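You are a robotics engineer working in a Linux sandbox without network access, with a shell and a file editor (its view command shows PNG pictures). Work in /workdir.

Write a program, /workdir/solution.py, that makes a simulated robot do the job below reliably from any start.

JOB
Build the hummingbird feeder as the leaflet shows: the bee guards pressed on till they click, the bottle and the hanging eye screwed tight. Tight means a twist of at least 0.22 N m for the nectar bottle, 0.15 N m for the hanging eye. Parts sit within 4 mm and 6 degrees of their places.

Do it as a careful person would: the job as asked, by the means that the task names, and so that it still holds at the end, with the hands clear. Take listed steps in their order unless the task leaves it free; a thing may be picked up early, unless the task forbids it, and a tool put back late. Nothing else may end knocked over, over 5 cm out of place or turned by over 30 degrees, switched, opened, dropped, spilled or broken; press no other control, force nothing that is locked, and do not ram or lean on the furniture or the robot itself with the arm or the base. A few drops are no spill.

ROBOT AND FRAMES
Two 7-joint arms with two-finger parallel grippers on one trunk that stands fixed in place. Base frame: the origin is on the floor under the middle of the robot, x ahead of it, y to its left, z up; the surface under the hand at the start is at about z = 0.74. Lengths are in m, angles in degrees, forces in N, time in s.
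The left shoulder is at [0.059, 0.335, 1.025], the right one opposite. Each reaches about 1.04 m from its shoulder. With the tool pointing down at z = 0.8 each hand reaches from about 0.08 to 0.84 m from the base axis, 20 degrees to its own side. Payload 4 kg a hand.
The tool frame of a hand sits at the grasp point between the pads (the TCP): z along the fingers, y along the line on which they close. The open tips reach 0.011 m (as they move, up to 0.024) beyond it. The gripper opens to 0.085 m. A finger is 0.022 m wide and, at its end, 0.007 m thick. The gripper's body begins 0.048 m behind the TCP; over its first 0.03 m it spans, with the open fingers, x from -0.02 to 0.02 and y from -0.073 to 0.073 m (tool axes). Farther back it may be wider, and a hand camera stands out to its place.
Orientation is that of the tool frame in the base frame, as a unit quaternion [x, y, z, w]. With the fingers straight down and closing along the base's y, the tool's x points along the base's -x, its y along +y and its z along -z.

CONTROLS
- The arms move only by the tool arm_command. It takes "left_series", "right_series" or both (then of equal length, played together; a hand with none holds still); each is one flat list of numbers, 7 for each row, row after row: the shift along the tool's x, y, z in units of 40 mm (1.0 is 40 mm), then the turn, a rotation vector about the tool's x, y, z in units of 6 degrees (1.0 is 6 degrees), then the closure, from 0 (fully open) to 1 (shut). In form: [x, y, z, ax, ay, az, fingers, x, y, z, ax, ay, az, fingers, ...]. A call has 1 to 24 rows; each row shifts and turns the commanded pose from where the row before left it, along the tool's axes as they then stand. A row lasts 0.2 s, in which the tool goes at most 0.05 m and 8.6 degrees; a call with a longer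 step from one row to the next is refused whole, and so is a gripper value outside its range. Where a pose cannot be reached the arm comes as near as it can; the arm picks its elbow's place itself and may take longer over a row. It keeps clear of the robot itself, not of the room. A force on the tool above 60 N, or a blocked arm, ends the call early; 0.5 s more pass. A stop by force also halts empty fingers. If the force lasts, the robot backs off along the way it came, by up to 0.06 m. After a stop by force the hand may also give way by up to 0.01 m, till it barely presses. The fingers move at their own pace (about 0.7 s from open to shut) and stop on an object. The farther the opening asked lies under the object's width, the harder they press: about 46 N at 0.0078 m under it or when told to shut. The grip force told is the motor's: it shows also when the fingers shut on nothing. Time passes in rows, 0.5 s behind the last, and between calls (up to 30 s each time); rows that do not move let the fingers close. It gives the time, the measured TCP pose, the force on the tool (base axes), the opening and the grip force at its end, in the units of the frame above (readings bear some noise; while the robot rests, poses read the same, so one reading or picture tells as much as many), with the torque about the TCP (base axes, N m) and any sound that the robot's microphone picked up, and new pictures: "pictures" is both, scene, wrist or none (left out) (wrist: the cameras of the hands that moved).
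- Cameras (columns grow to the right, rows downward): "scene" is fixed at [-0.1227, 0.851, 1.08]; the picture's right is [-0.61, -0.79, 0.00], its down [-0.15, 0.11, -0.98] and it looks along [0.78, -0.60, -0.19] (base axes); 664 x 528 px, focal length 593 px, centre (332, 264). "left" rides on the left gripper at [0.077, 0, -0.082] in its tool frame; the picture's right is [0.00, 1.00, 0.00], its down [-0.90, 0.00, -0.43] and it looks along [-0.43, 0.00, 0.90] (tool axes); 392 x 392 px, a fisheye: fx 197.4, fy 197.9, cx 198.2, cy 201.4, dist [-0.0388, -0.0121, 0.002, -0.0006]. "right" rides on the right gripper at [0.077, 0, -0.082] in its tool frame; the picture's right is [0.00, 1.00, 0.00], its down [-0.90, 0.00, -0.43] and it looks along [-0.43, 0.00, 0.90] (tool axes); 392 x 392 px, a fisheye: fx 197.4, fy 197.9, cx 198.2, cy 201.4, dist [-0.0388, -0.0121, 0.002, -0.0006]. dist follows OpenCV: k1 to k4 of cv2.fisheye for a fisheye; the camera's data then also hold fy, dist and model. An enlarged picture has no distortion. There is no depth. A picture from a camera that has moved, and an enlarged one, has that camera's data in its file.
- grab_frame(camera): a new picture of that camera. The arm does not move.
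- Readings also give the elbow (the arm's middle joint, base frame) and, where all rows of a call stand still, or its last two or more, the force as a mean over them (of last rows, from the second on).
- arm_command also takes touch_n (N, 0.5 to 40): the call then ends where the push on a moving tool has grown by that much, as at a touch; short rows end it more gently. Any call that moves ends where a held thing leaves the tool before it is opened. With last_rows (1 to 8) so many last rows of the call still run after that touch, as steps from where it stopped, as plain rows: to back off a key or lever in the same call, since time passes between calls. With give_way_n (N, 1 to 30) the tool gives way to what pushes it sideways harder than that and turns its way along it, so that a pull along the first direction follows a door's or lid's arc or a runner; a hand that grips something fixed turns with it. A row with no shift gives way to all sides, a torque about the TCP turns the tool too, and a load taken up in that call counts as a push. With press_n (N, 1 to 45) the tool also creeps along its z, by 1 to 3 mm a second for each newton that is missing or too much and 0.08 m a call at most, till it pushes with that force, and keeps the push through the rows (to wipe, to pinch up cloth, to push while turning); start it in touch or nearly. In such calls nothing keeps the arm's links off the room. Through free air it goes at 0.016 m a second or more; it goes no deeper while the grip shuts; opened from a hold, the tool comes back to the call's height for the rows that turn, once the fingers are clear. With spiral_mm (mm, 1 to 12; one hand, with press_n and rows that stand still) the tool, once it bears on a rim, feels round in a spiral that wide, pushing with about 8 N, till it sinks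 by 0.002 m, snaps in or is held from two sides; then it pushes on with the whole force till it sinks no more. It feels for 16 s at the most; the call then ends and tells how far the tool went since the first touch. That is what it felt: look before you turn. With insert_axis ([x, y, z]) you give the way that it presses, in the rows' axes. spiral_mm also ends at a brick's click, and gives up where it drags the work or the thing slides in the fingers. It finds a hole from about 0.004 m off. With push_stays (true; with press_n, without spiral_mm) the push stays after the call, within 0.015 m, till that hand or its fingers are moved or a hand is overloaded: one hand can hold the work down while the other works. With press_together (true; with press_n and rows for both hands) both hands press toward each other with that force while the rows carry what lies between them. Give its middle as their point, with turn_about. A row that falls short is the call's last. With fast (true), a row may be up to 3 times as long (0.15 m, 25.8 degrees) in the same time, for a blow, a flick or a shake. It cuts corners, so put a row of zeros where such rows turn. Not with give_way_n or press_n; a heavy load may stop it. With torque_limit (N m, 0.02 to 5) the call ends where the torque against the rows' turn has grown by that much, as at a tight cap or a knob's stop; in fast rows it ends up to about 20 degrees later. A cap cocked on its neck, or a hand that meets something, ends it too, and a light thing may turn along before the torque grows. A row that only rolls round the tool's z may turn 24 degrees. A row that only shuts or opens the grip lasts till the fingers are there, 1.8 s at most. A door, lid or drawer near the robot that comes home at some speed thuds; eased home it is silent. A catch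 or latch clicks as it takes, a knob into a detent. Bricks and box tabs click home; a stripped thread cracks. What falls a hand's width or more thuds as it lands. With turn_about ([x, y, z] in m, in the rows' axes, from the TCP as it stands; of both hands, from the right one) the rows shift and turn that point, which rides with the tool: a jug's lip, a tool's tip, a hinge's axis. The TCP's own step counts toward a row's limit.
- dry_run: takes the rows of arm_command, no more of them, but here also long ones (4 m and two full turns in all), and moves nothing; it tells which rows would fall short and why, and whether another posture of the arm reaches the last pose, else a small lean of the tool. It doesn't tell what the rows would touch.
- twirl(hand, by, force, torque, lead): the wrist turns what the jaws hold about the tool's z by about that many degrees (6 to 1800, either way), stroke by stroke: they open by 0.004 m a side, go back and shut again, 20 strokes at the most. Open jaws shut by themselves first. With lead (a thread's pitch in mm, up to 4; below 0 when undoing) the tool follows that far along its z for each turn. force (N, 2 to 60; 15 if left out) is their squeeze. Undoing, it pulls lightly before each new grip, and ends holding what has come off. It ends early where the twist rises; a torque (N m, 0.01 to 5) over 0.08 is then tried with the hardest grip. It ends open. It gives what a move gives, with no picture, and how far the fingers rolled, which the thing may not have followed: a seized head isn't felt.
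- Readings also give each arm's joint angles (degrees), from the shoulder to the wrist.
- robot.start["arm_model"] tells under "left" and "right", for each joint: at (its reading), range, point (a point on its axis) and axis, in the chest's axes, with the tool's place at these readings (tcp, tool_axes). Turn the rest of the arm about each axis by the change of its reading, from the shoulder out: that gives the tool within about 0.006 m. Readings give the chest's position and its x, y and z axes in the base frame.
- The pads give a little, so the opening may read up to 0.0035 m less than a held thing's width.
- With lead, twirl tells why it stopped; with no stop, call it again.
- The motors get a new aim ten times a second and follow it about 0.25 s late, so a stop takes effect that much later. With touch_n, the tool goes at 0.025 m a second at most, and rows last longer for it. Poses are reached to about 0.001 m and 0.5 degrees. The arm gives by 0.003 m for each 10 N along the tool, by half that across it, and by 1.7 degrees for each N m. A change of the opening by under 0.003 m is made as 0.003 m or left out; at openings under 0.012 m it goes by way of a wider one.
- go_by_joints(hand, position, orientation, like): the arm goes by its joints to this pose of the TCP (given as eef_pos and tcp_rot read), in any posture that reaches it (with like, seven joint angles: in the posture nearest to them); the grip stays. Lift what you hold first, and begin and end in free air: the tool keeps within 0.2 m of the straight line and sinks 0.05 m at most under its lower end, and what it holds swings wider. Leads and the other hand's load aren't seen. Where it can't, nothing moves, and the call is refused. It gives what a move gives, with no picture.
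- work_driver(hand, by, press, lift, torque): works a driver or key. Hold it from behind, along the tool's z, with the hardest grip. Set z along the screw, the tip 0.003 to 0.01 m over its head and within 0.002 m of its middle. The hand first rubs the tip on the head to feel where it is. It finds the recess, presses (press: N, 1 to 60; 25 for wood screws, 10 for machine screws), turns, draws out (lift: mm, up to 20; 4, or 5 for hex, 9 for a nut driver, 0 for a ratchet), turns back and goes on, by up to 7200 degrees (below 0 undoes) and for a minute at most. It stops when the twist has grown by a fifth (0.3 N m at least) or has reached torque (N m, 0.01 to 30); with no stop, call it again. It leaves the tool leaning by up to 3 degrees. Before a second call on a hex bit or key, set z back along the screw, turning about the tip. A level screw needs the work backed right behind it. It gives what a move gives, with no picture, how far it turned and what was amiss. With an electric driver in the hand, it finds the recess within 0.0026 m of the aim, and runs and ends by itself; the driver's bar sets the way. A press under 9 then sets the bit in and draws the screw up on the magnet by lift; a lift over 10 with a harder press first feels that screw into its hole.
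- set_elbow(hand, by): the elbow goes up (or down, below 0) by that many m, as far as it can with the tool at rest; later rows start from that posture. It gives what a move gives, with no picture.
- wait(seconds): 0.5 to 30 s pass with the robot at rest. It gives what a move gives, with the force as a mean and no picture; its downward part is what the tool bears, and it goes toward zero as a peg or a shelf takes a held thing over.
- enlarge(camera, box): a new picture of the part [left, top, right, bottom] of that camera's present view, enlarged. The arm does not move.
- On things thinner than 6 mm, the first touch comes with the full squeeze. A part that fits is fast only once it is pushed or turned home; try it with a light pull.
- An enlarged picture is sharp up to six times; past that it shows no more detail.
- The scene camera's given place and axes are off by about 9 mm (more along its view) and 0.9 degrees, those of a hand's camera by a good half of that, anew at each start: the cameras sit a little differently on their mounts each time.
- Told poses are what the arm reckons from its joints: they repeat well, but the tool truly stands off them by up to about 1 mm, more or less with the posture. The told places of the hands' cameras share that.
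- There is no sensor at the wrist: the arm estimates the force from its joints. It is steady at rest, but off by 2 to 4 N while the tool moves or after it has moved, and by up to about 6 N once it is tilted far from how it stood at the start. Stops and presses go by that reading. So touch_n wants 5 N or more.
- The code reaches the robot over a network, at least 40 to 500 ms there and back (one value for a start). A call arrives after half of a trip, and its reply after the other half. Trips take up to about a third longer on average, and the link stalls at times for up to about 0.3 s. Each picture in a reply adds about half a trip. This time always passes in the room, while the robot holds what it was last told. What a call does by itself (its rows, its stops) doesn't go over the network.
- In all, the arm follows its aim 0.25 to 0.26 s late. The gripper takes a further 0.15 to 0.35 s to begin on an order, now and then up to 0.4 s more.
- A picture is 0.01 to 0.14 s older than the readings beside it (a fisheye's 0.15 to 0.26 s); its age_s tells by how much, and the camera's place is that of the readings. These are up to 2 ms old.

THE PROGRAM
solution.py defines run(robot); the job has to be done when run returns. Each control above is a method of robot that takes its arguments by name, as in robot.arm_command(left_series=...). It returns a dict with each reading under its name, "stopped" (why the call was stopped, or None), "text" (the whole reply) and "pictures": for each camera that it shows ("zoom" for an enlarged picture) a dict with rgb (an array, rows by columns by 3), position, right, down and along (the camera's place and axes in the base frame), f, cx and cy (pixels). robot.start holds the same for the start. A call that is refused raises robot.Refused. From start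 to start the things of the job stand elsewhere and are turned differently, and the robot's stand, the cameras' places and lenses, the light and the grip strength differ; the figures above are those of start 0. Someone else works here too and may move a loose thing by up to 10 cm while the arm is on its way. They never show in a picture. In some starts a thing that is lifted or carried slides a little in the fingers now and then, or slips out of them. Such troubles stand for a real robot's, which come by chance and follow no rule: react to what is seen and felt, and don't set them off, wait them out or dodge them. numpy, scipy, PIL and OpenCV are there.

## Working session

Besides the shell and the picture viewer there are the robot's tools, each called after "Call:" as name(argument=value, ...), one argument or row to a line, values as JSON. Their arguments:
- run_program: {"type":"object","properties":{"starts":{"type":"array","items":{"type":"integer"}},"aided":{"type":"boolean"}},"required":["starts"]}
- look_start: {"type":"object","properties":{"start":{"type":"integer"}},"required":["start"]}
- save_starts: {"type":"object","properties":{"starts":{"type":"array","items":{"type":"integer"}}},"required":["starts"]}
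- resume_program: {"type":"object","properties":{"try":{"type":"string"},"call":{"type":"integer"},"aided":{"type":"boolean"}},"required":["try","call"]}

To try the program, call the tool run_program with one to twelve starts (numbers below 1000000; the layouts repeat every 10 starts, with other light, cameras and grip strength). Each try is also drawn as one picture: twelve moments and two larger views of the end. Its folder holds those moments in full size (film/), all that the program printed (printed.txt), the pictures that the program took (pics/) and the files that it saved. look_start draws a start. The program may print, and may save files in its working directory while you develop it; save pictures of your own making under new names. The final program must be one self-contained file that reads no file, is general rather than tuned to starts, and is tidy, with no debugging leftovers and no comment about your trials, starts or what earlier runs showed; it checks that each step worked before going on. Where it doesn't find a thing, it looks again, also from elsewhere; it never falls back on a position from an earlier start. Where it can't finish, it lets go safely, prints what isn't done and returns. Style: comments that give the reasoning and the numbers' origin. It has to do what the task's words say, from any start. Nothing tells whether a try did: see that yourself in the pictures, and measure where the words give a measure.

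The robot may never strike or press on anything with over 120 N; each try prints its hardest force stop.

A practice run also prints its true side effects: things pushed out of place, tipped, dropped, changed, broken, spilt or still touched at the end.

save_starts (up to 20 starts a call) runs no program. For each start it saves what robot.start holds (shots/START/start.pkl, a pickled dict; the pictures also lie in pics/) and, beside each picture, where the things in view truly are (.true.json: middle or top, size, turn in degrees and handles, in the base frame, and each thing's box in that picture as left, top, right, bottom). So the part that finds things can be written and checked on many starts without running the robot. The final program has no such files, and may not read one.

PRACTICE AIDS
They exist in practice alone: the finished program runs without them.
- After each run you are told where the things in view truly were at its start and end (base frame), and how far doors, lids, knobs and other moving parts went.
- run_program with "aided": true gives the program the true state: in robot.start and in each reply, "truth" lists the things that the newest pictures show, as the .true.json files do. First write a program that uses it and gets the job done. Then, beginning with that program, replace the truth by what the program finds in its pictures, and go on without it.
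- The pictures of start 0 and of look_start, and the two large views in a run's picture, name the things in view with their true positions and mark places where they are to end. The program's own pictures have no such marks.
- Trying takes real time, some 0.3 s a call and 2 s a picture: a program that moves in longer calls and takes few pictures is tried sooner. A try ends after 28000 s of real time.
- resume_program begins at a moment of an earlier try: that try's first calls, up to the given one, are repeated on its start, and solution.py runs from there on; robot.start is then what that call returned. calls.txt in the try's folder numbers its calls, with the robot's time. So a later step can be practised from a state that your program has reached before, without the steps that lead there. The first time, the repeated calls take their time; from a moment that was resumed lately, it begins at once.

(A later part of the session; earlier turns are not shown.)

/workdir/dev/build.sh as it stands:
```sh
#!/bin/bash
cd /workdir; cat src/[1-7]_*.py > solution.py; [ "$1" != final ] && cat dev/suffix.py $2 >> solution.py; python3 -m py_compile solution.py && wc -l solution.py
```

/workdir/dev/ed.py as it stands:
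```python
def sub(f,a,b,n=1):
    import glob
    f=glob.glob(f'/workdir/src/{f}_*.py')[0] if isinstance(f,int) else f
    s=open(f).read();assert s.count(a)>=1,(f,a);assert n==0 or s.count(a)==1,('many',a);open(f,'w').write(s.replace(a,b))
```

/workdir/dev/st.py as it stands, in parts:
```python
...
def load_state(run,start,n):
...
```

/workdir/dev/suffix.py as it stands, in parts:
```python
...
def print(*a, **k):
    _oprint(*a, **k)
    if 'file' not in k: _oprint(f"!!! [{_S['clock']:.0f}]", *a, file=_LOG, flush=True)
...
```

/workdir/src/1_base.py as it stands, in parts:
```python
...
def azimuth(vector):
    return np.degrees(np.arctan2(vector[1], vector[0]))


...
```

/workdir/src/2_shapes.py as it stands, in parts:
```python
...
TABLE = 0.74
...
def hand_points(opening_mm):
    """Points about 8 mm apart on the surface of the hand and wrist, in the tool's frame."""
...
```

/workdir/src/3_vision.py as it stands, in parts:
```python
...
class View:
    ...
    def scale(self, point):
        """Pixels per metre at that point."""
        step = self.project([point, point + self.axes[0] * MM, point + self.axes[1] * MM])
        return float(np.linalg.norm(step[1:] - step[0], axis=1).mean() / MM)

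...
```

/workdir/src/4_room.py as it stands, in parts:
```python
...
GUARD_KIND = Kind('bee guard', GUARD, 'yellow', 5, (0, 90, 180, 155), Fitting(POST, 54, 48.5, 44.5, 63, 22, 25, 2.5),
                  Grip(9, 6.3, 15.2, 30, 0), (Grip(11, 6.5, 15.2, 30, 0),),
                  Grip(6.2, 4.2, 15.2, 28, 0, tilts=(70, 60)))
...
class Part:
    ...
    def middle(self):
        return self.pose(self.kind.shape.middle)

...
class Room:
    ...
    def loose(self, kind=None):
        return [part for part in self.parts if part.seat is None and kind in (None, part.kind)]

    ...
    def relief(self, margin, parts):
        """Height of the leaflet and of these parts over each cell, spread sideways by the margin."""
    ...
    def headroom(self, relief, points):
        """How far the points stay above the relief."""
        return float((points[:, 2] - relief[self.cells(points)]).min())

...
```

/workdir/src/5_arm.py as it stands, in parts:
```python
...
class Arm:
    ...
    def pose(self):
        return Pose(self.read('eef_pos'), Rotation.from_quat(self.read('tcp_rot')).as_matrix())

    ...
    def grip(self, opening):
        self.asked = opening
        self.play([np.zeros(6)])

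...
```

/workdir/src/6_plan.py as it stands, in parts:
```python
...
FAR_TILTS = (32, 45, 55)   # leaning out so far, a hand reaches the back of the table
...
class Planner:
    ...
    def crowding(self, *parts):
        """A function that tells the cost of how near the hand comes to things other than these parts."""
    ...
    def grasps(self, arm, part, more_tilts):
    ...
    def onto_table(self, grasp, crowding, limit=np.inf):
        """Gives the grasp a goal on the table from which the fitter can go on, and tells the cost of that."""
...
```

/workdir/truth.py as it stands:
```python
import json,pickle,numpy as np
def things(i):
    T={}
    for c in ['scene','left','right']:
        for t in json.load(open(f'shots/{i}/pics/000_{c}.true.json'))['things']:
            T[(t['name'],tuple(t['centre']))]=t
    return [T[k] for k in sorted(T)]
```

```bash
cd /workdir; cat src/2_shapes.py src/3_vision.py
```

```text
# ------------------------------------------------------------------ shapes
# Sizes in mm, measured on close pictures of the parts. A part's frame has its
# origin in the middle of its foot and z along its axis, as it sits on the feeder.

def lathe(profile, at=(0, 0), sides=24):
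    """Corners of a convex turned solid; the profile holds (radius, height) pairs."""
    angles = np.arange(sides) * 2 * np.pi / sides
    return np.array([[at[0] + r * np.cos(a), at[1] + r * np.sin(a), z]
                     for r, z in profile for a in angles]) * MM


def hoop(section, sides=32):
    """A ring with that cross-section, cut into convex wedges."""
    rims = lathe(section, sides=sides).reshape(len(section), sides, 3)
    return [np.vstack([rims[:, k - 1], rims[:, k]]) for k in range(sides)]


def box(xs, ys, zs):
    return np.array([[x, y, z] for x in xs for y in ys for z in zs]) * MM


def tube(radius, middle, height):
    """Cross-section of a round tube, for hoop()."""
    return [(middle + radius * np.cos(a), height + radius * np.sin(a)) for a in np.arange(12) * np.pi / 6]


def fives(radius):
    """Five places on a circle, the first one on the x axis."""
    return [radius * level(72 * k)[:2] for k in range(5)]


@dataclass(eq=False)
class Shape:
    solids: dict                                  # colour -> convex solids of that colour
    creases: list = field(default_factory=list)   # (x, y, z, radius): rims that show only by their shading
    period: float = 0                             # it looks the same after this turn; 0 if it is round

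    @cached_property
    def pieces(self):
        return [solid for solids in self.solids.values() for solid in solids]

    @cached_property
    def corners(self):
        return np.vstack(self.pieces)

    @cached_property
    def middle(self):
        heights = self.corners[:, 2] if self.solids else np.array(self.creases)[:, 2] * MM
        return UP * (heights.min() + heights.max()) / 2

    @cached_property
    def radius(self):
        return float(np.linalg.norm(self.corners - self.middle, axis=1).max())

    @property
    def turns(self):
        """The turns about its axis that a search has to try."""
        return np.arange(-0.5, 0.5, 1 / 12) * self.period if self.period else (0,)

    def resting(self, middle, floor, lean=0, yaw=0):
        """Its pose on a floor of that height, with its middle over that point and its axis leaning towards the yaw."""
        return self.lying_as(spin(UP * yaw) @ spin((0, lean, 0)), middle, floor)

    def lying_as(self, R, middle, floor):
        return Pose((middle - R @ self.middle) * FLAT + UP * (floor - (self.corners @ R[2]).min()), R)


def moved(solid, vector, at=(0, 0, 0)):
    return Pose(np.array(at) * MM, spin(vector))(solid)


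TABLE = 0.74
DECK, DECK_RADIUS, POST_CIRCLE, RING_RADIUS = 0.030, 0.066, 0.046, 0.102

# What the parts go over, with heights counted from the table.
POST = Shape({}, [(0, 0, 54, 3.0), (0, 0, 52.7, 3.9)])
NECK = Shape({}, [(0, 0, 50, 11.6), (0, 0, 50, 8.8)])
STUD = Shape({'yellow': [lathe([(3, 171), (3, 180), (2.4, 181)], sides=16)]})
POSTS = Shape({}, [(*at, 54, 3.0) for at in fives(46)] + NECK.creases, 72)

BASE = Shape({'red': [lathe([(72, 0), (73.9, 4), (73.9, 8)], sides=64), lathe([(13, 30), (13, 50)]),
                      lathe([(66, 8), (66, 26), (65, 29), (62, 30)], sides=64)]
              + [lathe([(4, 30), (4, 54)], at, 12) for at in fives(46)]},
             POSTS.creases, 72)
RING = Shape({'green': [lathe([(73, 0), (73, 13)], sides=48)]
              + hoop([(95.35, 7.3), (101.7, 7.3), (101.7, 11.3), (95.35, 11.3)], 40)
              + [moved(box((70, 97), (-4.3, 4.3), (7.4, 10.6)), UP * 72 * k) for k in range(5)]}, period=72)
GASKET = Shape({'black': hoop([(13.8, 0), (19.9, 0), (19.9, 6), (13.8, 6)])})
FLOWER = Shape({'white': [lathe([(9.6, 0), (9.6, 10)]), lathe([(15.4, 10.2), (12, 14)], sides=40)]
                + [lathe([(8.7, 11.15), (8.7, 14)], at) for at in fives(7.57)]}, [(0, 0, 14, 4.4)], 72)
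DOME = lathe([(7.6, 0), (7.6, 10.3), (7.1, 12), (4.3, 14), (1.5, 15)])
GUARD = Shape({'yellow': [DOME], 'shade': [DOME]})   # its glossy rim loses its colour, but not its edge
CAP = Shape({'red': [lathe([(18, 115)], sides=32)]})   # all that shows clearly of a standing bottle
COLLAR = lathe([(21.2, 0), (21.2, 15)])
WALL = lathe([(12.7, 15.8), (29, 43.6), (29, 107.6), (27, 112), (20.5, 115)], sides=32)
BOTTLE = Shape({'red': [COLLAR], 'clear': [COLLAR, WALL * [28 / 29, 28 / 29, 1]], 'shade': [COLLAR, WALL],
                'yellow': [lathe([(3, 115), (3, 145)], sides=12)]})
MOAT = Shape({'red': [lathe([(25, 0), (26.8, 20)], sides=40)]}, [(0, 0, 20, 23.65), (0, 0, 20, 7.95), (0, 0, 20, 3.6)])
NUT = lathe([(10.6, 0), (10.6, 9.3), (3, 14.6)])
LOOP = [moved(wedge, (0, 90, 0), (0, 0, 28)) for wedge in hoop(tube(2.6, 12.35, 0), 24)]
EYE = Shape({'yellow': [NUT] + LOOP, 'shade': [NUT]}, period=180)
CROWN = Shape({'yellow': [lathe([(10.4, 9.3), (3, 14.6)])] + LOOP}, period=180)   # in the moat, its side mirrors the red


def fingertip(opening):
    """How far the tips stand beyond the TCP; the fingers swing on links 57 mm long."""
    return np.sqrt(0.05715 ** 2 - (min(opening, 0.086) / 2 - 0.0049) ** 2) - 0.0326


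def hand_boxes(opening):
    """The fingers, their links and the palm at that opening, as (x, y, z) ranges in mm in the tool's frame."""
    y, z = opening / 2 / MM, fingertip(opening) / MM
    finger = [((-11, 11), (y + 0.5, y + 7.5), (z - 38, z)),
              ((-13.5, 13.5), (y + 7, y + 14), (z - 40, z - 13)),
              ((-19.5, 19.5), (y + 2, y + 31), (-50, z - 38))]
    wide = 64 + y / 4.7
    return (finger + [(xs, (-ys[1], -ys[0]), zs) for xs, ys, zs in finger]
            + [((-20, 20), (-wide, wide), (-95, -48)), ((-37, 37), (-43, 43), (-145, -78))])


# Out of the camera's sight: the camera with its bracket, the plug opposite, and the wrist.
WRIST_BOXES = [((55, 99), (-22, 22), (-110, -66)), ((-66, -30), (-25, 25), (-140, -85)),
               ((30, 87), (-45, 45), (-185, -110)), ((-48, 48), (-48, 48), (-340, -145))]


@lru_cache
def hand_points(opening_mm):
    """Points about 8 mm apart on the surface of the hand and wrist, in the tool's frame."""
    clouds = []
    for ranges in hand_boxes(opening_mm * MM) + WRIST_BOXES:
        grid = np.stack(np.meshgrid(*[np.linspace(a, b, 2 + int((b - a) / 9)) for a, b in ranges]), -1).reshape(-1, 3)
        clouds.append(grid[np.any((grid == grid.min(axis=0)) | (grid == grid.max(axis=0)), axis=1)])
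    return np.vstack(clouds) * MM


# ------------------------------------------------------------------ vision

class View:
    """One picture of a hand camera, with the camera's place and colours corrected."""
    WOOD = np.array([155, 125, 77])   # the table as an average camera shows it

    def __init__(self, picture, tool, opening, mount, gains=1):
        self.picture, self.tool, self.opening = picture, tool, opening
        self.size = np.array(picture['rgb'].shape[1::-1])
        self.focal = np.array([picture['f'], picture.get('fy', picture['f'])])
        self.middle = np.array([picture['cx'], picture['cy']])
        self.lens = picture['dist'] if picture.get('model') == 'fisheye' else None
        self.mount(mount)
        self.smooth = cv2.GaussianBlur(np.float32(picture['rgb'] * gains), (0, 0), 0.8)
        # Ratios of the channels hardly change in the hand's shadow. The 4 keeps noise in the dark small.
        log = np.log(self.smooth + 4)
        self.redness = log[..., 0] - log[..., 1]
        self.yellowness = log[..., 1] - log[..., 2]
        self.tints = {}

    def mount(self, error):
        """Corrects the told place of the camera by a shift and a turn in the tool's axes."""
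        told = np.array([self.picture[name] for name in ('right', 'down', 'along')])
        self.eye = self.picture['position'] + self.tool.R @ error[:3]
        self.axes = told @ spin(self.tool.R @ error[3:]).T

    def balance(self):
        """The gains that take out the camera's colour cast. Most of the table ahead of the hand is bare wood."""
        ahead = np.stack(np.meshgrid(np.linspace(0.04, 0.3, 40), np.linspace(-0.2, 0.2, 40), [0]), -1).reshape(-1, 3)
        return self.WOOD / np.median(pick(self.smooth, self.project(self.tool.p * FLAT + UP * TABLE + ahead)), axis=0)

    @cached_property
    def hidden(self):
        """Mask of what the hand covers, and of the dark corners round a fisheye picture."""
        mask = self.paint([box(*ranges) for ranges in hand_boxes(self.opening)], self.tool, 1)
        if self.lens is not None:
            columns, rows = np.meshgrid(*map(np.arange, self.size))
            mask[np.hypot(columns - self.middle[0], rows - self.middle[1]) > 1.03 * self.focal[0]] = 1
        return mask

    def project(self, points):
        d = (np.asarray(points) - self.eye) @ self.axes.T
        if self.lens is None:
            return d[..., :2] / np.maximum(d[..., 2:], 0.005) * self.focal + self.middle
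        side = np.linalg.norm(d[..., :2], axis=-1, keepdims=True) + 1e-12
        angle = np.arctan2(side, d[..., 2:])
        bent = angle * np.polyval([*self.lens[::-1], 1], angle ** 2)
        return d[..., :2] / side * bent * self.focal + self.middle

    def meet(self, pixel, height):
        """Where the ray through that pixel reaches that height."""
        flat = (np.asarray(pixel, float) - self.middle) / self.focal
        if self.lens is not None:
            flat = cv2.fisheye.undistortPoints(flat.reshape(1, 1, 2), np.eye(3), np.array(self.lens))[0, 0]
        ray = flat @ self.axes[:2] + self.axes[2]
        return self.eye + ray * (height - self.eye[2]) / min(ray[2], -1e-3)

    def scale(self, point):
        """Pixels per metre at that point."""
        step = self.project([point, point + self.axes[0] * MM, point + self.axes[1] * MM])
        return float(np.linalg.norm(step[1:] - step[0], axis=1).mean() / MM)

    def tint(self, colour):
        """How well each pixel fits that colour: about 0 on wood, about 1 on the part."""
        if colour not in self.tints:
            # (redness, yellowness): wood (0.21, 0.48), white (0.05, 0.1), red (over 0.8, 0.05),
            # yellow and brass (0.3, over 1), green (under -0.2, 0.4), the bottle's wall (0.3, 0.15).
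            a, b, rgb = self.redness, self.yellowness, self.smooth
            tint = {
                'red': lambda: (a - 0.4 * b - 0.15) / 0.5,
                'yellow': lambda: (b + 1.5 * np.minimum(a, 0) - 0.58) / 0.5,
                'green': lambda: (0.15 - a) / 0.35,
                'white': lambda: (0.44 - np.hypot(a - 0.05, b - 0.08)) / 0.3 * ramp(rgb[..., 2], 25, 45),
                'black': lambda: np.log(100 / (rgb[..., 0] + 8)) / 0.7,
                'clear': lambda: (0.42 - b) / 0.2,
                'wood': lambda: (0.24 - np.hypot(a - 0.22, (b - 0.52) * 0.8)) / 0.1,
                'shade': lambda: np.log(rgb @ [0.5, 1, 1] + 50) / 0.1,
            }[colour]().astype(np.float32)
            self.tints[colour] = tint if colour in ('shade', 'black') else np.clip(tint, -0.2, 1.6)
        return self.tints[colour]

    def patches(self, colour):
        """Masks of the connected patches that are clearly of that colour."""
        a, b = self.redness, self.yellowness
        mask = {
            'red': lambda: self.tint('red') > 0.7,
            'yellow': lambda: self.tint('yellow') > 0.5,
            'green': lambda: (a < -0.02) & (b > 0.25),
            'white': lambda: (self.tint('white') > 0.85) & (a < 0.15) & (self.smooth[..., 0] > 60),
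            'black': lambda: (self.tint('black') > 0.6) & (np.abs(a) < 0.25) & (b < 0.36),
            'clear': lambda: (b < 0.3) & (a > 0.14) & (a < 0.7),
        }[colour]() & (self.hidden == 0)
        mask = mask.astype(np.uint8)
        if colour == 'clear':   # the blurred rim of every red thing has this colour too
            mask = cv2.morphologyEx(mask, cv2.MORPH_OPEN, np.ones((4, 4), np.uint8))
        return split(mask)

    def paint(self, solids, pose, grow=0):
        """Mask of the solids at that pose, grown by so many pixels."""
        mask = np.zeros(self.size[::-1], np.uint8)
        for solid in solids:
            hull = cv2.convexHull(np.clip(self.project(pose(solid)) * 16, -1e5, 1e5).astype(np.int32))
            cv2.fillConvexPoly(mask, hull, 1, shift=4)
        return cv2.dilate(mask, np.ones((2 * grow + 1,) * 2, np.uint8)) if grow else mask

    def hide(self, shape, pose):
        """Leaves a part in the fingers out of all later searches in this picture."""
        own = np.any([self.tint(colour) > 0.3 for colour in shape.solids], axis=0)
        self.hidden |= cv2.dilate(self.paint(shape.pieces, pose, 3) & own, np.ones((5, 5), np.uint8))

    def sees(self, pixels):
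        """Whether these pixels lie in the picture and are not hidden by the hand."""
        inside = np.all((pixels > 2) & (pixels < self.size - 3), axis=-1)
        return inside & (pick(self.hidden, pixels) == 0)


def split(mask):
    """The connected patches of a mask, without the specks."""
    count, labels, stats, _ = cv2.connectedComponentsWithStats(cv2.dilate(np.uint8(mask), np.ones((3, 3), np.uint8)))
    return [(labels == k) & (mask > 0) for k in range(1, count) if stats[k, cv2.CC_STAT_AREA] >= 45]


def pick(image, pixels):
    """The image's values at the nearest pixels."""
    column = np.clip(np.rint(pixels[..., 0]).astype(int), 0, image.shape[1] - 1)
    row = np.clip(np.rint(pixels[..., 1]).astype(int), 0, image.shape[0] - 1)
    return image[row, column]


@dataclass
class Contour:
    colour: str
    points: np.ndarray     # in the part's frame
    pixels: np.ndarray
    normals: np.ndarray    # in the picture, pointing out of the part

    def __getitem__(self, keep):
        return Contour(self.colour, self.points[keep], self.pixels[keep], self.normals[keep])


def outline(view, shape, pose, spacing=4.0):
    """The visible silhouette of each colour of the shape, and its creases, as points about so many pixels apart."""
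    groups = [(colour, solids, True) for colour, solids in shape.solids.items()]
    if shape.creases:
        groups.append(('shade', [lathe([(r, z)], (x, y), 32) for x, y, z, r in shape.creases], False))
    contours = []
    for colour, solids, merge in groups:
        ends = []
        for solid in solids:
            order = cv2.convexHull(view.project(pose(solid)).astype(np.float32), returnPoints=False)[:, 0]
            ends.append(np.stack([solid[order], solid[np.roll(order, -1)]], axis=1))
        ends = np.concatenate(ends)
        sides = np.diff(view.project(pose(ends)), axis=1)[:, 0]
        length = np.clip(np.linalg.norm(sides, axis=1), 1e-6, 500)
        run = np.cumsum(length)
        along = np.arange(spacing / 2, run[-1], spacing)
        side = np.searchsorted(run, along)
        share = ((run[side] - along) / length[side])[:, None]
        points = ends[side, 0] * share + ends[side, 1] * (1 - share)
        normals = sides[side, ::-1] * [1, -1] / length[side, None]
        contour = Contour(colour, points, view.project(pose(points)), normals)
        keep = view.sees(contour.pixels)
        if merge and len(solids) > 1:
            keep &= pick(view.paint(solids, pose), contour.pixels + 1.6 * normals) == 0
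        if keep.any():
            contours.append(contour[keep])
    return contours


def drop(view, contour, pixels, gap):
    """How clearly the contour's colour ends at these pixels, from 0 to 1; a crease counts either way round."""
    tint, step = view.tint(contour.colour), gap * contour.normals[:, None]
    change = pick(tint, pixels - step) - pick(tint, pixels + step)
    return np.clip(np.abs(change) if contour.colour == 'shade' else change, 0, 1)


def slide(view, contours, reach):
    """The shift in the picture, up to so many pixels, at which the contours fit best, and how well."""
    every = max(1, sum(len(c.pixels) for c in contours) // 150)
    thin = [c[::every] for c in contours]
    shift = np.zeros(2)
    while True:   # from coarse to fine
        gap = max(1.2, reach / 10)
        steps = np.arange(-int(reach / gap), int(reach / gap) + 1) * gap
        shifts = np.stack(np.meshgrid(steps, steps), axis=-1).reshape(-1, 2)
        score = np.concatenate([drop(view, c, c.pixels[:, None] + shift + shifts, max(gap, 1.5)) for c in thin]).mean(0)
        best = np.argmax(score - 0.02 * np.linalg.norm(shifts, axis=1) / max(reach, 1))
        shift, reach = shift + shifts[best], 2 * gap
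        if gap < 1.6:
            return shift, score[best]


def find_edges(view, contour, reach):
    """For each contour point: how far along its normal the nearest clear edge lies, and how clear it is."""
    steps = np.arange(-np.ceil(reach) - 2, np.ceil(reach) + 3)
    where = (contour.pixels[:, None] + steps[:, None] * contour.normals[:, None]).astype(np.float32)
    profile = cv2.remap(view.tint(contour.colour), where[..., 0], where[..., 1], cv2.INTER_LINEAR,
                        borderMode=cv2.BORDER_REPLICATE)
    fall, steps = profile[:, :-2] - profile[:, 2:], steps[1:-1]
    if contour.colour == 'shade':
        fall = np.abs(fall)
    peak = (fall[:, 1:-1] >= fall[:, :-2]) & (fall[:, 1:-1] >= fall[:, 2:])
    merit = peak * np.sqrt(np.maximum(fall[:, 1:-1], 0)) * np.exp(-0.5 * (steps[1:-1] / reach) ** 2)
    best = 1 + np.argmax(merit, axis=1)
    left, top, right = (fall[np.arange(len(fall)), best + k] for k in (-1, 0, 1))
    offset = steps[best] + np.clip(0.5 * (right - left) / np.maximum(2 * top - left - right, 1e-3), -1, 1)
    return offset, ramp(top, 0.12, 0.45) * (top >= np.maximum(left, right))


@dataclass
class Edges:
    """Edges found in one view, with the points of the shape that they belong to."""
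    view: View
    points: np.ndarray
    pixels: np.ndarray
    normals: np.ndarray
    weight: np.ndarray

    def miss(self, pose):
        """Pixels by which each edge lies outside the shape at that pose."""
        return np.sum((self.pixels - self.view.project(pose(self.points))) * self.normals, axis=1)


def gather(view, contours, found):
    """Joins the contours with the (offset, weight) found for each."""
    return Edges(view, np.concatenate([c.points for c in contours]),
                 np.concatenate([c.pixels + offset[:, None] * c.normals for c, (offset, _) in zip(contours, found)]),
                 np.concatenate([c.normals for c in contours]), np.concatenate([weight for _, weight in found]))


def settle(miss, weight, spread, start, tolerance):
    """Robust least squares: the values near zero, within their spreads, for which miss(values) is least.

    Neighbouring edge points err together, so all of them count as 25 readings good to half a pixel.
    """
    values, free = np.array(start, float), np.flatnonzero(spread)
    base = miss(values)
    slopes = np.stack([(miss(values + 0.01 * spread * (np.arange(len(spread)) == k)) - base) / 0.01
                       for k in free], axis=1)
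    change = np.zeros(len(free))
    for round_ in range(5):
        left = base + slopes @ change
        trust = weight / (1 + (left / (tolerance * (3 if round_ < 2 else 1))) ** 2) ** 2 * 100 / len(weight)
        change = np.linalg.solve(slopes.T @ (slopes * trust[:, None]) + np.eye(len(free)),
                                 -slopes.T @ (base * trust) - values[free] / spread[free])
    values[free] += change * spread[free]
    return values


@dataclass
class Fit:
    pose: Pose
    support: float = 0.0   # share of the visible outline on which an edge was found
    seen: int = 0          # points of the outline that are in view
    edges: Edges = None


def fit(view, shape, guess, reach, turns=(0,), spread=None):
    """Fits the shape to the picture, up to reach from the guess and trying these turns about the vertical.

    spread tells how freely it may shift and turn (base axes). By default it keeps its height and lean.
    """
    if spread is None:
        spread = [0.02, 0.02, 0, 0, 0, 15 if shape.period or guess.lean > 20 else 0]
    spread = np.append(spread, 0.7)   # last: pixels by which blur fattens the whole outline
    scale = view.scale(guess(shape.middle))
    tried = []
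    for turn in turns:
        pose = guess.turned(UP * turn, guess(shape.middle))
        contours = outline(view, shape, pose, 6.0)
        if contours:
            shift, score = slide(view, contours, reach * scale)
            if len(turns) > 1:   # the true turn may lie between two that are tried, so its far ends get some leeway
                gap = np.radians(turns[1] - turns[0]) / 4 * np.ptp(np.vstack([c.pixels for c in contours]), axis=0).max()
                score += np.concatenate([drop(view, c, c.pixels[:, None] + shift, max(gap, 1.5)) for c in contours]).mean()
            tried.append((shift, score, pose, contours))
    if not tried:
        return Fit(guess)
    shift, _, start, contours = max(tried, key=lambda entry: entry[1])
    edges = gather(view, contours, [(c.normals @ shift, np.ones(len(c.pixels))) for c in contours])
    values = np.zeros(7)
    # A part that may turn can be off by some degrees yet, which moves its far ends most.
    first = 2.5 + (0.07 * np.ptp(edges.pixels, axis=0).max() / 2 if spread[3:6].any() else 0)
    for search in (None, first, (first + 2) / 2, 2.0):
        if search:
            contours = outline(view, shape, start.nudged(values))
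            if not contours:
                return Fit(guess)
            edges = gather(view, contours, [find_edges(view, c, search) for c in contours])
        values = settle(lambda v: edges.miss(start.nudged(v)) - v[6], edges.weight, spread, values,
                        search / 2 if search else 100)
    pose = start.nudged(values)
    close = np.abs(edges.miss(pose) - values[6]) < max(1.2, 0.35 * MM * scale)
    return Fit(pose, float(np.mean(close * edges.weight)), len(close), edges)


def calibrate(sightings, pose, mount):
    """The camera's mount error and the part's pose that explain the edges in all views of one upright part."""
    # The mounts are off by some 5 mm and half a degree; the part stands on the table.
    spread = np.array([0.006] * 3 + [0.7] * 3 + [0.02, 0.02, 0, 0, 0, 10, 0.7])

    def miss(values):
        for edges in sightings:
            edges.view.mount(values[:6])
        return np.concatenate([edges.miss(pose.nudged(values[6:12])) - values[12] for edges in sightings])

    weight = np.concatenate([edges.weight for edges in sightings]) * len(sightings)
    values = np.append(mount, np.zeros(7))
    for tolerance in (100, 3, 1):
        values = settle(miss, weight, spread, values, tolerance)
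    return values[:6], pose.nudged(values[6:12]), float(np.median(np.abs(miss(values))))
```

```bash
cd /workdir; cat dev/suffix.py; cat dev/st.py dev/fk.py dev/mkres.py dev/ed.py; ls dev runs | tr '\n' ' '
```

```text
# ======================= development logging (not part of the final program)
import sys as _sys, pickle as _pickle, traceback as _tb, time as _time
_LOG = open('log.txt', 'w')
_REC = open('fits.pkl', 'wb')
_S = dict(n=0, truth=[], clock=0, cpu=_time.process_time())
def _say(*a): print(*a, file=_LOG, flush=True)
def _chain(skip=2):
    names = [f.name for f in _tb.extract_stack()[:-skip]]
    names = names[names.index('build') + 1:] if 'build' in names else names[-3:]
    return '>'.join(n for n in names if n not in ('play', 'call', '_call', '<listcomp>', '_fit', 'picture', '_wrapped'))
def _f(x, k=1, d=1): return ','.join(f'{v * k:.{d}f}' for v in np.ravel(x))
_ocall = Link.call
def _call(self, control, **a):
    cpu = _time.process_time() - _S['cpu']
    try:
        r = _ocall(self, control, **a)
    except Trouble as e:
        _say('REFUSED', _chain(), e); raise
    _S['n'] += 1
    if r.get('truth'): _S['truth'] = r['truth']
    slow = f' cpu={cpu:.1f}' if cpu > 1 else ''
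    if 'clock' in r:
        h = a.get('hand') or ('left' if 'left_series' in a else 'right'); o = 'left' if h == 'right' else 'right'
        _S['clock'] = r['clock']
        extra = [l[:110] for l in r['text'].split('\n') if not l.startswith(('clock', 'left_', 'right_', 'chest')) and 'joints allow' not in l and 'stops so far' not in l and 'as much as was asked' not in l]
        R = Rotation.from_quat(r[h + '_tcp_rot']).as_matrix()
        other = f" | oF={_f(r[o + '_wrist_force'])} oT={_f(r[o + '_torque'], 1, 2)} ow={r[o + '_opening'] * 1e3:.1f}" if r[o + '_finger_force'] > 4 else ''
        _say(f"#{_S['n']} [{r['clock']:.0f}] {_chain()} {h[0]} n={len(a.get(h + '_series', [])) // 7} p={_f(r[h + '_eef_pos'], 1e3)} yaw={azimuth(R[:, 0]):.0f} tilt={np.degrees(np.arctan2(R[2, 0], -R[2, 2])):.1f} F={_f(r[h + '_wrist_force'])} T={_f(r[h + '_torque'], 1, 2)} w={r[h + '_opening'] * 1e3:.1f} gf={r[h + '_finger_force']:.0f} q={_f(r[h + '_joint angles'], 1, 0)}{other}{slow}",
             'TOUCH' if r['stopped'] and 'as much as' in r['stopped'] else '', extra or '')
    elif control == 'dry_run':
        if 'fall short' in r['text']: _say(f"#{_S['n']} {_chain()} DRY {r['text'][:260]!r}")
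    elif slow: _say(f"#{_S['n']} {_chain()} {control}{slow}")
    for p in r.get('pictures', {}).values():
        p['n'] = _S['n']; p['truth'] = r.get('truth')
    _S['cpu'] = _time.process_time()
    return r
Link.call = _call
_NAMES = {id(v): k for k, v in list(globals().items()) if isinstance(v, Shape)}
_TRUE = {'BASE': 'feeder base', 'POSTS': 'feeder base', 'NECK': 'feeder base', 'STUD': 'nectar bottle', 'RING': 'perch ring', 'GASKET': 'gasket', 'FLOWER': 'feeder flower', 'GUARD': 'bee guard', 'CAP': 'nectar bottle', 'BOTTLE': 'nectar bottle', 'MOAT': 'ant moat', 'EYE': 'hanging eye', 'CROWN': 'hanging eye'}
def _near(name, point, truth):
    T = [t for t in truth or [] if t['name'] == name]
    return min(T, key=lambda t: apart(t['centre'], point)) if T else None
_oview = View.__init__
def _vinit(self, picture, tool, opening, mount, gains=1):
    _oview(self, picture, tool, opening, mount, gains); self.gains_ = gains
View.__init__ = _vinit
_ofit = fit
def _fit(view, shape, guess, reach, *a, **k):
    f = _ofit(view, shape, guess, reach, *a, **k)
    ch = _chain()
    name = _NAMES[id(shape)]
    _pickle.dump(dict(n=view.picture.get('n'), chain=ch, shape=name, guess=(guess.p, guess.R), pose=(f.pose.p, f.pose.R), reach=reach, args=a, kw=k, support=f.support, seen=f.seen,
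                      tool=(view.tool.p, view.tool.R), opening=view.opening, eye=view.eye, axes=view.axes, gains=view.gains_, hidden=np.packbits(view.hidden > 0) if 'recognise' not in ch else None, truth=view.picture.get('truth') if 'recognise' not in ch else None), _REC)
    if 'recognise' not in ch:
        _REC.flush()
        c = f.pose(shape.middle); t = _near(_TRUE.get(name), c, view.picture.get('truth'))
        tr = f" TRUE d={_f(c - t['centre'], 1e3)} z={t['centre'][2]} tilt={t['tilt']} dyaw={nearest(f.pose.yaw - t['yaw'] + 18, 0, 72):.0f}" if t else ''
        _say(f"   fit@{view.picture.get('n')} {ch.split('>')[-1]} {name} s={f.support:.2f} n={f.seen} c={_f(c, 1e3)} lean={f.pose.lean:.0f} yaw={f.pose.yaw:.1f} moved={_f(f.pose.p - guess.p, 1e3)}{' fish' if view.lens is not None else ''}{tr}")
    return f
fit = _fit
def _wrap(cls, name, after):
    old = getattr(cls, name)
    def _wrapped(self, *a, **k):
        r = old(self, *a, **k); after(self, r, *a); return r
    setattr(cls, name, _wrapped)
def _parts(room): return ' '.join(f"{p.kind.name.split()[-1][:3]}({_f(p.middle[:2], 1e3, 0)}{'' if p.pose.lean < 20 else '/%.0f' % p.pose.lean}{'' if p.floor < TABLE + 0.005 else '^'})" for p in room.loose())
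_wrap(Hands, 'calibrate', lambda s, r, arm: _say('   MOUNT', arm.name, _f(arm.mount * [1e3, 1e3, 1e3, 1, 1, 1], 1, 2), 'gains', _f(arm.gains, 1, 2)))
_wrap(Hands, 'survey', lambda s, r: _say('   PARTS', len(s.room.parts), _parts(s.room)))
_wrap(Hands, 'recover', lambda s, r: _say('   PARTS', len(s.room.parts), _parts(s.room)))
_wrap(Planner, 'choose', lambda s, g, *a: g and _say(f"   plan {g.arm.name[0]} {g.part.kind.name} at {_f(g.part.middle, 1e3, 0)} style={g.style[:3]} side={g.tool.yaw:.0f} cost={g.cost:.2f} -> {'seat' if g.seat else 'table'} {_f(g.goal.p, 1e3, 0) if g.goal else ''}"))
_oprint = print
def print(*a, **k):
    _oprint(*a, **k)
    if 'file' not in k: _oprint(f"!!! [{_S['clock']:.0f}]", *a, file=_LOG, flush=True)
def _state(job):
    P = lambda x: None if x is None else (x.p, x.R)
    return dict(parts=[(p.kind.name, P(p.pose), p.sharpness, P(p.seat), p.wound, p.done) for p in job.room.parts], wood=np.packbits(job.room.wood), paper=np.packbits(job.room.paper),
                arms={a.name: (a.mount, a.asked, P(a.goal), a.gains) for a in (job.left, job.right)})
def _step(name):
    old = getattr(Job, name)
    def step(self):
        _say(f"=== {name} after call {_S['n']} at {_S['clock']:.0f} s")
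        _pickle.dump(_state(self), open(f"state_{_S['n']:04d}_{name}.pkl", 'wb'))
        return old(self)
    step.__name__ = name
    setattr(Job, name, step)
for _n in ('fit_ring', 'fit_gasket', 'fit_flower', 'fit_guard', 'fit_bottle', 'fit_moat', 'fit_eye'): _step(_n)
_orun = run
def run(robot):
    try:
        _orun(robot)
    except Exception:
        _say(_tb.format_exc()); raise
    finally:
        _REC.flush()
"""Loads a saved state of a real run into a Job on the mock robot."""
import sys;sys.path.insert(0,'/workdir/dev')
from mock import *
import pickle,glob
def load_state(run,start,n):
    f=glob.glob(f'/workdir/runs/{run}_start{start}/state_{n:04d}_*.pkl')[0];S=pickle.load(open(f,'rb'))
    j=Job(Mock(start%10));R=j.room;K={k.name:k for k in KINDS};P=lambda x:None if x is None else Pose(*x)
    R.parts=[Part(K[n],P(p),sh,P(se),w,d) for n,p,sh,se,w,d in S['parts']]
    sh=R.wood.shape;R.wood=np.unpackbits(S['wood'])[:sh[0]*sh[1]].reshape(sh)>0;R.paper=np.unpackbits(S['paper'])[:sh[0]*sh[1]].reshape(sh)>0
    class V:
        smooth=np.zeros((4,4,3))
        def project(s,p): return np.zeros(p.shape[:-1]+(2,))
        def sees(s,p): return np.zeros(p.shape[:-1],bool)
        def tint(s,c): return np.zeros((4,4))
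    R.chart(V())
    for a in (j.left,j.right): a.goal=P(S['arms'][a.name][2])
    return j
def top_view(j,out='/tmp/m1.png',tools=()):
    R=j.room;h=R.relief(0,R.parts);im=np.dstack([R.top*90,np.clip((h-TABLE)*2500,0,255),(h>TABLE+0.001)*120]).astype(np.uint8)
    for t in tools: im[R.cells(t)]=255
    from PIL import Image
    Image.fromarray(cv2.resize(im[::-1,::-1],None,fx=2,fy=2,interpolation=cv2.INTER_NEAREST)).save(out)
import sys,pickle,glob,re; sys.path[:0]=['/workdir/dev']
import numpy as np
from scipy.spatial.transform import Rotation as Ro
S=pickle.load(open(sorted(glob.glob('/workdir/shots/*/start.pkl'))[0],'rb')); AM=S['arm_model']; CH=np.array([0,0,1.025])
def joints(h):
    m=AM[h]; return [{k:m[k][i] for k in ('at','range','point','axis')} for i in range(7)]
def fk(h,q):
    m=AM[h]; J=joints(h); P=[np.array(j['point'],float) for j in J]; A=[np.array(j['axis'],float) for j in J]; t=np.array(m['tcp'],float); T=np.array(m['tool_axes'],float)
    for k in range(7):
        R=Ro.from_rotvec(A[k]*np.radians(q[k]-J[k]['at'])).as_matrix(); o=P[k].copy()
        for i in range(k+1,7): P[i]=o+R@(P[i]-o); A[i]=R@A[i]
        t=o+R@(t-o); T=T@R.T
    return t+CH,T,[p+CH for p in P]
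def swivel(h,q):
    t,T,P=fk(h,q); s,e,w=P[1],P[3],P[5]; u=(w-s)/np.linalg.norm(w-s); v=e-s-u*((e-s)@u); up=np.array([0,0,1.])-u*u[2]
    return np.degrees(np.arctan2(np.cross(up,v)@u,up@v))*(-1 if h=='left' else 1),e
if __name__=='__main__':
    print([ (j['range']) for j in joints('left')]); print(fk('left',[-56,43,-104,99,-130,-86,130])[0])
    import collections
    for h in 'lr':
      D=collections.defaultdict(list);flip=[]
      for f in sorted(glob.glob('/workdir/runs/01[35]_start*/log.txt')):
        for l in open(f):
            m=re.match(r'#(\d+) \[\d+\] (?:step>)?(\w+)\S* '+h+r' n=.* q=(\S+)',l)
            if m and ('go>glide' in l):
                q=np.array(m[3].split(','),float); sw,e=swivel('left' if h=='l' else 'right',q); D[m[2]].append((sw,e[2],q[5],abs(q[4])))
                if abs(q[4])>95: flip.append((f.split('/')[3][-2:],m[1],m[3]))
      for k,v in D.items():
        v=np.array(v); print(h,k,len(v),'swivel',np.percentile(v[:,0],[0,5,50,95,100]).round(),'elbow z min',v[:,1].min().round(2),'j6',np.percentile(v[:,2],[0,5,50]).round(),'j5 max',v[:,3].max())
      print(len(flip),sorted({x[0] for x in flip}),flip[:8])
"""mkres.py run start n body.py : solution.py that restores the saved state and runs body(job)."""
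import sys,glob,base64,zlib,subprocess
run,start,n,body=sys.argv[1:5]
f=glob.glob(f'/workdir/runs/{run}_start{start}/state_{int(n):04d}_*.pkl')[0]
blob=base64.b64encode(zlib.compress(open(f,'rb').read())).decode()
open('/tmp/extra.py','w').write(f'''
import base64 as _b64, zlib as _zl
def _resume(robot):
    S = _pickle.loads(_zl.decompress(_b64.b64decode({blob!r})))
    class Proxy:
        def __getattr__(s, k): return getattr(robot, k)
    px = Proxy(); px.start = dict(robot.wait(seconds=0.5))
    px.start['pictures'] = {{n: robot.grab_frame(camera=n)['pictures'][n] for n in ('left', 'right')}}
    j = Job(px); R = j.room; K = {{k.name: k for k in KINDS}}; P = lambda x: None if x is None else Pose(*x)
    R.parts = [Part(K[n], P(p), sh, P(se), w, d) for n, p, sh, se, w, d in S['parts']]
    sh = R.wood.shape
    R.wood, R.paper = (np.unpackbits(S[k])[:sh[0] * sh[1]].reshape(sh) > 0 for k in ('wood', 'paper'))
    class V:
        smooth = np.zeros((4, 4, 3))
        def project(s, p): return np.zeros(p.shape[:-1] + (2,))
        def sees(s, p): return np.zeros(p.shape[:-1], bool)
        def tint(s, c): return np.zeros((4, 4))
    R.chart(V())
    for a in (j.left, j.right): a.mount, a.asked, a.goal = S['arms'][a.name][0], S['arms'][a.name][1], P(S['arms'][a.name][2])
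    for a in (j.left, j.right): a.gains = (list(S['arms'][a.name]) + [np.ones(3)])[3]
    _S['n'] = 3
    return j
{open(body).read()}
def run(robot):
    try:
        body(_resume(robot))
    except Exception:
        _say(_tb.format_exc()); raise
    finally:
        _REC.flush()
''')
subprocess.run(['/workdir/dev/build.sh','x','/tmp/extra.py'])
def sub(f,a,b,n=1):
    import glob
    f=glob.glob(f'/workdir/src/{f}_*.py')[0] if isinstance(f,int) else f
    s=open(f).read();assert s.count(a)>=1,(f,a);assert n==0 or s.count(a)==1,('many',a);open(f,'w').write(s.replace(a,b))
dev: b_gas.py build.sh core0.py data.py ed.py exp1.py exp2.py exp3.py exp4.py exp5.py exp6.py exp7.py explib.py explib2.py explib3.py fk.py lg.py lg.sh lg2.py mk.sh mkres.py mock.py mounts2.pkl mounts3.pkl probe1.py probe2.py rf.py shapefit.py st.py stats.py suffix.py t_bias.py t_bot.py t_cal.py t_cal2.py t_det.py t_det2.py t_fl.py t_map.py t_neck.py t_plan.py t_post.py t_post2.py t_ring.py t_sh.py t_sh2.py t_state.py t_yaw.py tight.py vt.py  runs: 002_start6 003_start0 004_start2 004_start3 004_start7 004_start8 005_start0 005_start1 005_start7 005_start9 006_start0 006_start10 006_start20 007_start0 007_start10 007_start20 007_start30 008_start0 008_start10 008_start20 008_start30 009_start0 009_start10 009_start20 009_start30 010_start0 010_start10 010_start20 010_start30 011_start40 011_start41 011_start42 011_start43 011_start44 011_start45 011_start46 011_start47 011_start48 011_start49 012_start50 012_start51 012_start52 012_start53 012_start54 012_start55 012_start56 012_start57 013_start58 013_start59 013_start60 013_start61 013_start62 013_start63 013_start64 013_start65 013_start66 013_start67 013_start68 013_start69 014_start63 015_start70 015_start71 015_start72 015_start73 015_start74 015_start75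 015_start76 015_start77 015_start78 015_start79 015_start80 015_start81 
```

```bash
cd /workdir/dev; export OMP_NUM_THREADS=1 OPENBLAS_NUM_THREADS=1
python3 - <<'E'
from ed import sub
sub(4,"""        if found.support > best.support + 0.08:   # an unlikelier pose has to be clearly better
""","""        # An unlikelier pose has to be clearly better, the more so the fewer pixels there are to tell by.
        if found.support > best.support + 0.04 + 3 / (shape.radius * view.scale(guess.p)):
""")
E
./build.sh; ls ../runs/015_start80/state*; awk '/^#[0-9]+/{n=$1} /^!!!/{print n,$0}' ../runs/015_start80/log.txt; cat t_map.py | head -50
```

```text
2083 solution.py
../runs/015_start80/state_0049_fit_ring.pkl
../runs/015_start80/state_0084_fit_gasket.pkl
../runs/015_start80/state_0120_fit_flower.pkl
../runs/015_start80/state_0140_fit_flower.pkl
../runs/015_start80/state_0160_fit_flower.pkl
../runs/015_start80/state_0181_fit_flower.pkl
../runs/015_start80/state_0194_fit_flower.pkl
../runs/015_start80/state_0214_fit_flower.pkl
../runs/015_start80/state_0243_fit_guard.pkl
../runs/015_start80/state_0275_fit_guard.pkl
../runs/015_start80/state_0299_fit_guard.pkl
../runs/015_start80/state_0323_fit_guard.pkl
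../runs/015_start80/state_0346_fit_guard.pkl
../runs/015_start80/state_0426_fit_guard.pkl
../runs/015_start80/state_0506_fit_guard.pkl
../runs/015_start80/state_0563_fit_guard.pkl
../runs/015_start80/state_0567_fit_guard.pkl
../runs/015_start80/state_0571_fit_guard.pkl
../runs/015_start80/state_0575_fit_guard.pkl
../runs/015_start80/state_0579_fit_guard.pkl
../runs/015_start80/state_0583_fit_guard.pkl
#187 !!! [312] flower: the fingers missed the flower
#420 !!! [705] bee guard: it cannot be brought to the feeder
#500 !!! [866] bee guard: it cannot be brought to the feeder
#559 !!! [997] bee guard: a part that is in the way cannot be moved
#561 !!! [1006] bee guard: a part that is in the way cannot be moved
#565 !!! [1016] bee guard: a part that is in the way cannot be moved
#569 !!! [1025] bee guard: a part that is in the way cannot be moved
#573 !!! [1034] bee guard: a part that is in the way cannot be moved
#577 !!! [1044] bee guard: a part that is in the way cannot be moved
#581 !!! [1055] bee guard: a part that is in the way cannot be moved
#589 !!! [1070] Not done: bee guard, nectar bottle, ant moat, hanging eye
"""t_map.py run starts: replays the survey (first 15 pictures) with the present source; prints misses and draws the maps."""
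import sys; sys.path[:0]=['/workdir/dev','/workdir']
from rf import *
import truth,re
def survey_views(run,s):
    d=f'/workdir/runs/{run}_start{s}'; log=open(d+'/log.txt').read(); ns=sorted(index(d))
    if int(run)>15: ns=ns[1:6]+ns[7:]
    M={h:np.array(x.split(','),float)*[1e-3,1e-3,1e-3,1,1,1] for h,x in re.findall(r'MOUNT (\w+) (\S+)',log)[::-1]}
    third=int(re.search(r'#(\d+) \S+ \S*survey>travel>go>glide l',log)[1])
    out=[]
    for h,grp in (('left',ns[:5]),('left',[n for n in ns if n>third][:5]),('right',ns[5:10])):
        for n in grp:
            p=picture(d,n); A=np.array([p['right'],p['down'],p['along']])
            if grp.index(n)==0:
                q=picture(d,grp[-1]); B=np.array([q['right'],q['down'],q['along']])
                Rt=B.T@np.array([[0,1,0],[-0.9026,0,-0.4305],[-0.4305,0,0.9026]]); U,_,V=np.linalg.svd(Rt); Rt=U@V
                tool=Pose(q['position']-Rt@[0.077,0,-0.082],Rt)
            out.append((h,p,tool,M.get(h,np.zeros(6))))
    return out
def make(vs):
    G={h:View(p,t,0.0852,m*0).balance() for h,p,t,m in (vs[4],vs[14])}
    return [View(p,t,0.0852,m,G[h]) for h,p,t,m in vs]
if __name__=='__main__':
  ims=[]
  for a in sys.argv[1:]:
    run,s=a.split(':');s=int(s);V=make(survey_views(run,s));R=Room()
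    for v in V: R.chart(v)
    for v in sorted(V,key=lambda v:v.lens is not None): R.notice(v)
    T=[t for t in truth.things(s%10) if t['name'].replace('feeder flower','flower') in [k.name for k in KINDS]]
    nm=lambda t:t['name'].replace('feeder flower','flower')
    ok=lambda p,t:p.kind.name==nm(t) and apart(p.middle,t['centre'])<0.015
    miss=sorted({f"{nm(t).split()[-1][:3]}({t['centre'][0]},{t['centre'][1]})" for t in T if not any(ok(p,t) for p in R.parts)})
    false=[f"{p.kind.name.split()[-1][:3]}({p.middle[0]:.2f},{p.middle[1]:.2f})" for p in R.parts if not any(ok(p,t) for t in T)]
    lean=[f"{p.kind.name.split()[-1][:3]}/{p.pose.lean:.0f}" for p in R.parts if abs(p.pose.lean-p.kind.leans[0])>5]
    up=np.argwhere(R.fixed>TABLE+0.001)*R.CELL+R.CORNER; top=np.argwhere(R.top)*R.CELL+R.CORNER
    print(a,'leaflet x>%.2f y %.2f..%.2f'%(up[:,0].min(),up[:,1].min(),up[:,1].max()) if len(up) else 'NO LEAFLET','edge %.2f'%np.median([top[np.abs(top[:,1]-y)<0.002,0].min() for y in (-0.3,0,0.3,0.6)]),'miss',*miss,'false',*false,*lean,flush=True)
    H=R.relief(0.0,R.parts);im=cv2.applyColorMap(np.clip(np.sqrt((H-TABLE+1e-6)/0.3)*255,0,255).astype(np.uint8),cv2.COLORMAP_JET)[::-1,::-1,::-1].copy();im[R.top[::-1,::-1]==0]//=3;ims.append(im)
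  sheet(ims[:12],4,w=300)
```

```bash
cd /workdir/dev; export OMP_NUM_THREADS=1 OPENBLAS_NUM_THREADS=1
cat > /tmp/t1.py <<'E'
import sys; sys.path[:0]=['/workdir/dev','/workdir']
from st import *
j=load_state('015',80,346); P=j.plan; R=j.room
print([(p.kind.name,p.middle.round(3).tolist(),round(p.pose.lean), round(azimuth(p.pose.axis))) for p in R.loose()])
g=R.loose(GUARD_KIND)[0]
for arm in (j.left,j.right):
    G=list(P.grasps(arm,g,FAR_TILTS)); cr=P.crowding(g); own=R.relief(0.003,[g])
    print(arm.name,len(G))
    for x in G:
        pts=hand_points(x.grip.wide)
        c=cr(x.grip.wide,x.tool)
        print(x.style[:3],round(x.cost,2),round(R.headroom(own,x.tool(pts[pts[:,2]<-0.047])),3),c,P.onto_table(x,cr) if c<np.inf else None, 'lowest',round(x.tool(pts)[:,2].min()-TABLE,4))
E
python3 /tmp/t1.py; (python3 t_map.py 015:80 015:81 015:76 015:70 015:72 015:73 015:74 015:77 015:78 015:79 )
```

```text
Traceback (most recent call last):
  File "/tmp/t1.py", line 3, in <module>
    j=load_state('015',80,346); P=j.plan; R=j.room
  File "/workdir/dev/st.py", line 7, in load_state
    j=Job(Mock(start%10));R=j.room;K={k.name:k for k in KINDS};P=lambda x:None if x is None else Pose(*x)
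          ~~~~^^^^^^^^^^
  File "/workdir/dev/mock.py", line 37, in __init__
    for t in truth.things(n%10):
             ~~~~~~~~~~~~^^^^^^
  File "/workdir/truth.py", line 5, in things
    for t in json.load(open(f'shots/{i}/pics/000_{c}.true.json'))['things']:
                       ~~~~^^^^^^^^^^^^^^^^^^^^^^^^^^^^^^^^^^^^^
FileNotFoundError: [Errno 2] No such file or directory: 'shots/0/pics/000_scene.true.json'
Traceback (most recent call last):
  File "/workdir/dev/t_map.py", line 29, in <module>
    T=[t for t in truth.things(s%10) if t['name'].replace('feeder flower','flower') in [k.name for k in KINDS]]
                  ~~~~~~~~~~~~^^^^^^
  File "/workdir/truth.py", line 5, in things
    for t in json.load(open(f'shots/{i}/pics/000_{c}.true.json'))['things']:
                       ~~~~^^^^^^^^^^^^^^^^^^^^^^^^^^^^^^^^^^^^^
FileNotFoundError: [Errno 2] No such file or directory: 'shots/0/pics/000_scene.true.json'
```

```bash
cd /workdir; export OMP_NUM_THREADS=1 OPENBLAS_NUM_THREADS=1
python3 /tmp/t1.py; (python3 dev/t_map.py 015:80 015:81 015:76 015:70 015:72 015:73 015:74 015:77 015:78 015:79 )
```

```text
[('nectar bottle', [0.565, 0.665, 0.812], 0, 0), ('ant moat', [0.707, 0.078, 0.75], 0, 0), ('hanging eye', [0.638, -0.054, 0.747], 105, -143), ('bee guard', [0.498, 0.055, 0.748], 155, -116)]
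left 14
(45, 0, 0) 1.14 0.039 0 inf lowest 0.001
(57, 0, 0) 1.37 0.014 0 inf lowest 0.0009
(35, 0, 0) 1.33 0.055 0 inf lowest 0.0011
(20, 0, 0) 1.23 0.057 0 inf lowest 0.0012
(0, 0, 0) 1.0 0.053 0 inf lowest 0.0012
(-15, 0, 0) 1.15 0.057 0 inf lowest 0.0012
(-30, 0, 0) 1.3 0.035 0 inf lowest 0.0011
(45, 0, 1) 1.13 0.039 0 inf lowest 0.001
(57, 0, 1) 1.33 0.014 0 inf lowest 0.0009
(35, 0, 1) 1.36 0.055 0 inf lowest 0.0011
(20, 0, 1) 1.34 0.057 0 inf lowest 0.0012
(0, 0, 1) 1.09 0.053 0 inf lowest 0.0012
(-15, 0, 1) 1.21 0.055 0 inf lowest 0.0012
(-30, 0, 1) 1.33 0.035 0 inf lowest 0.0011
right 8
(0, 0, 0) 1.97 0.053 0 inf lowest 0.0012
(-15, 0, 0) 2.11 0.057 0 inf lowest 0.0012
(45, 0, 1) 0.4 0.039 0 inf lowest 0.001
(57, 0, 1) 0.72 0.014 0 inf lowest 0.0009
(35, 0, 1) 0.88 0.055 0 inf lowest 0.0011
(20, 0, 1) 0.85 0.057 0 inf lowest 0.0012
(0, 0, 1) 1.0 0.053 0 inf lowest 0.0012
(-15, 0, 1) 1.54 0.055 0 inf lowest 0.0012
015:80 leaflet x>0.93 y -0.06..0.37 edge 0.46 miss false
015:81 leaflet x>0.95 y 0.01..0.46 edge 0.50 miss false
015:76 leaflet x>0.87 y -0.09..0.32 edge 0.46 miss false
015:70 leaflet x>0.93 y -0.06..0.36 edge 0.46 miss false
015:72 leaflet x>0.90 y 0.07..0.53 edge 0.46 miss false
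015:73 leaflet x>0.88 y -0.12..0.30 edge 0.46 miss false
015:74 leaflet x>0.93 y -0.10..0.33 edge 0.46 miss false
015:77 leaflet x>0.97 y -0.13..0.30 edge 0.51 miss false
015:78 leaflet x>0.89 y -0.04..0.40 edge 0.46 miss false
015:79 leaflet x>0.94 y 0.05..0.50 edge 0.46 miss false
```

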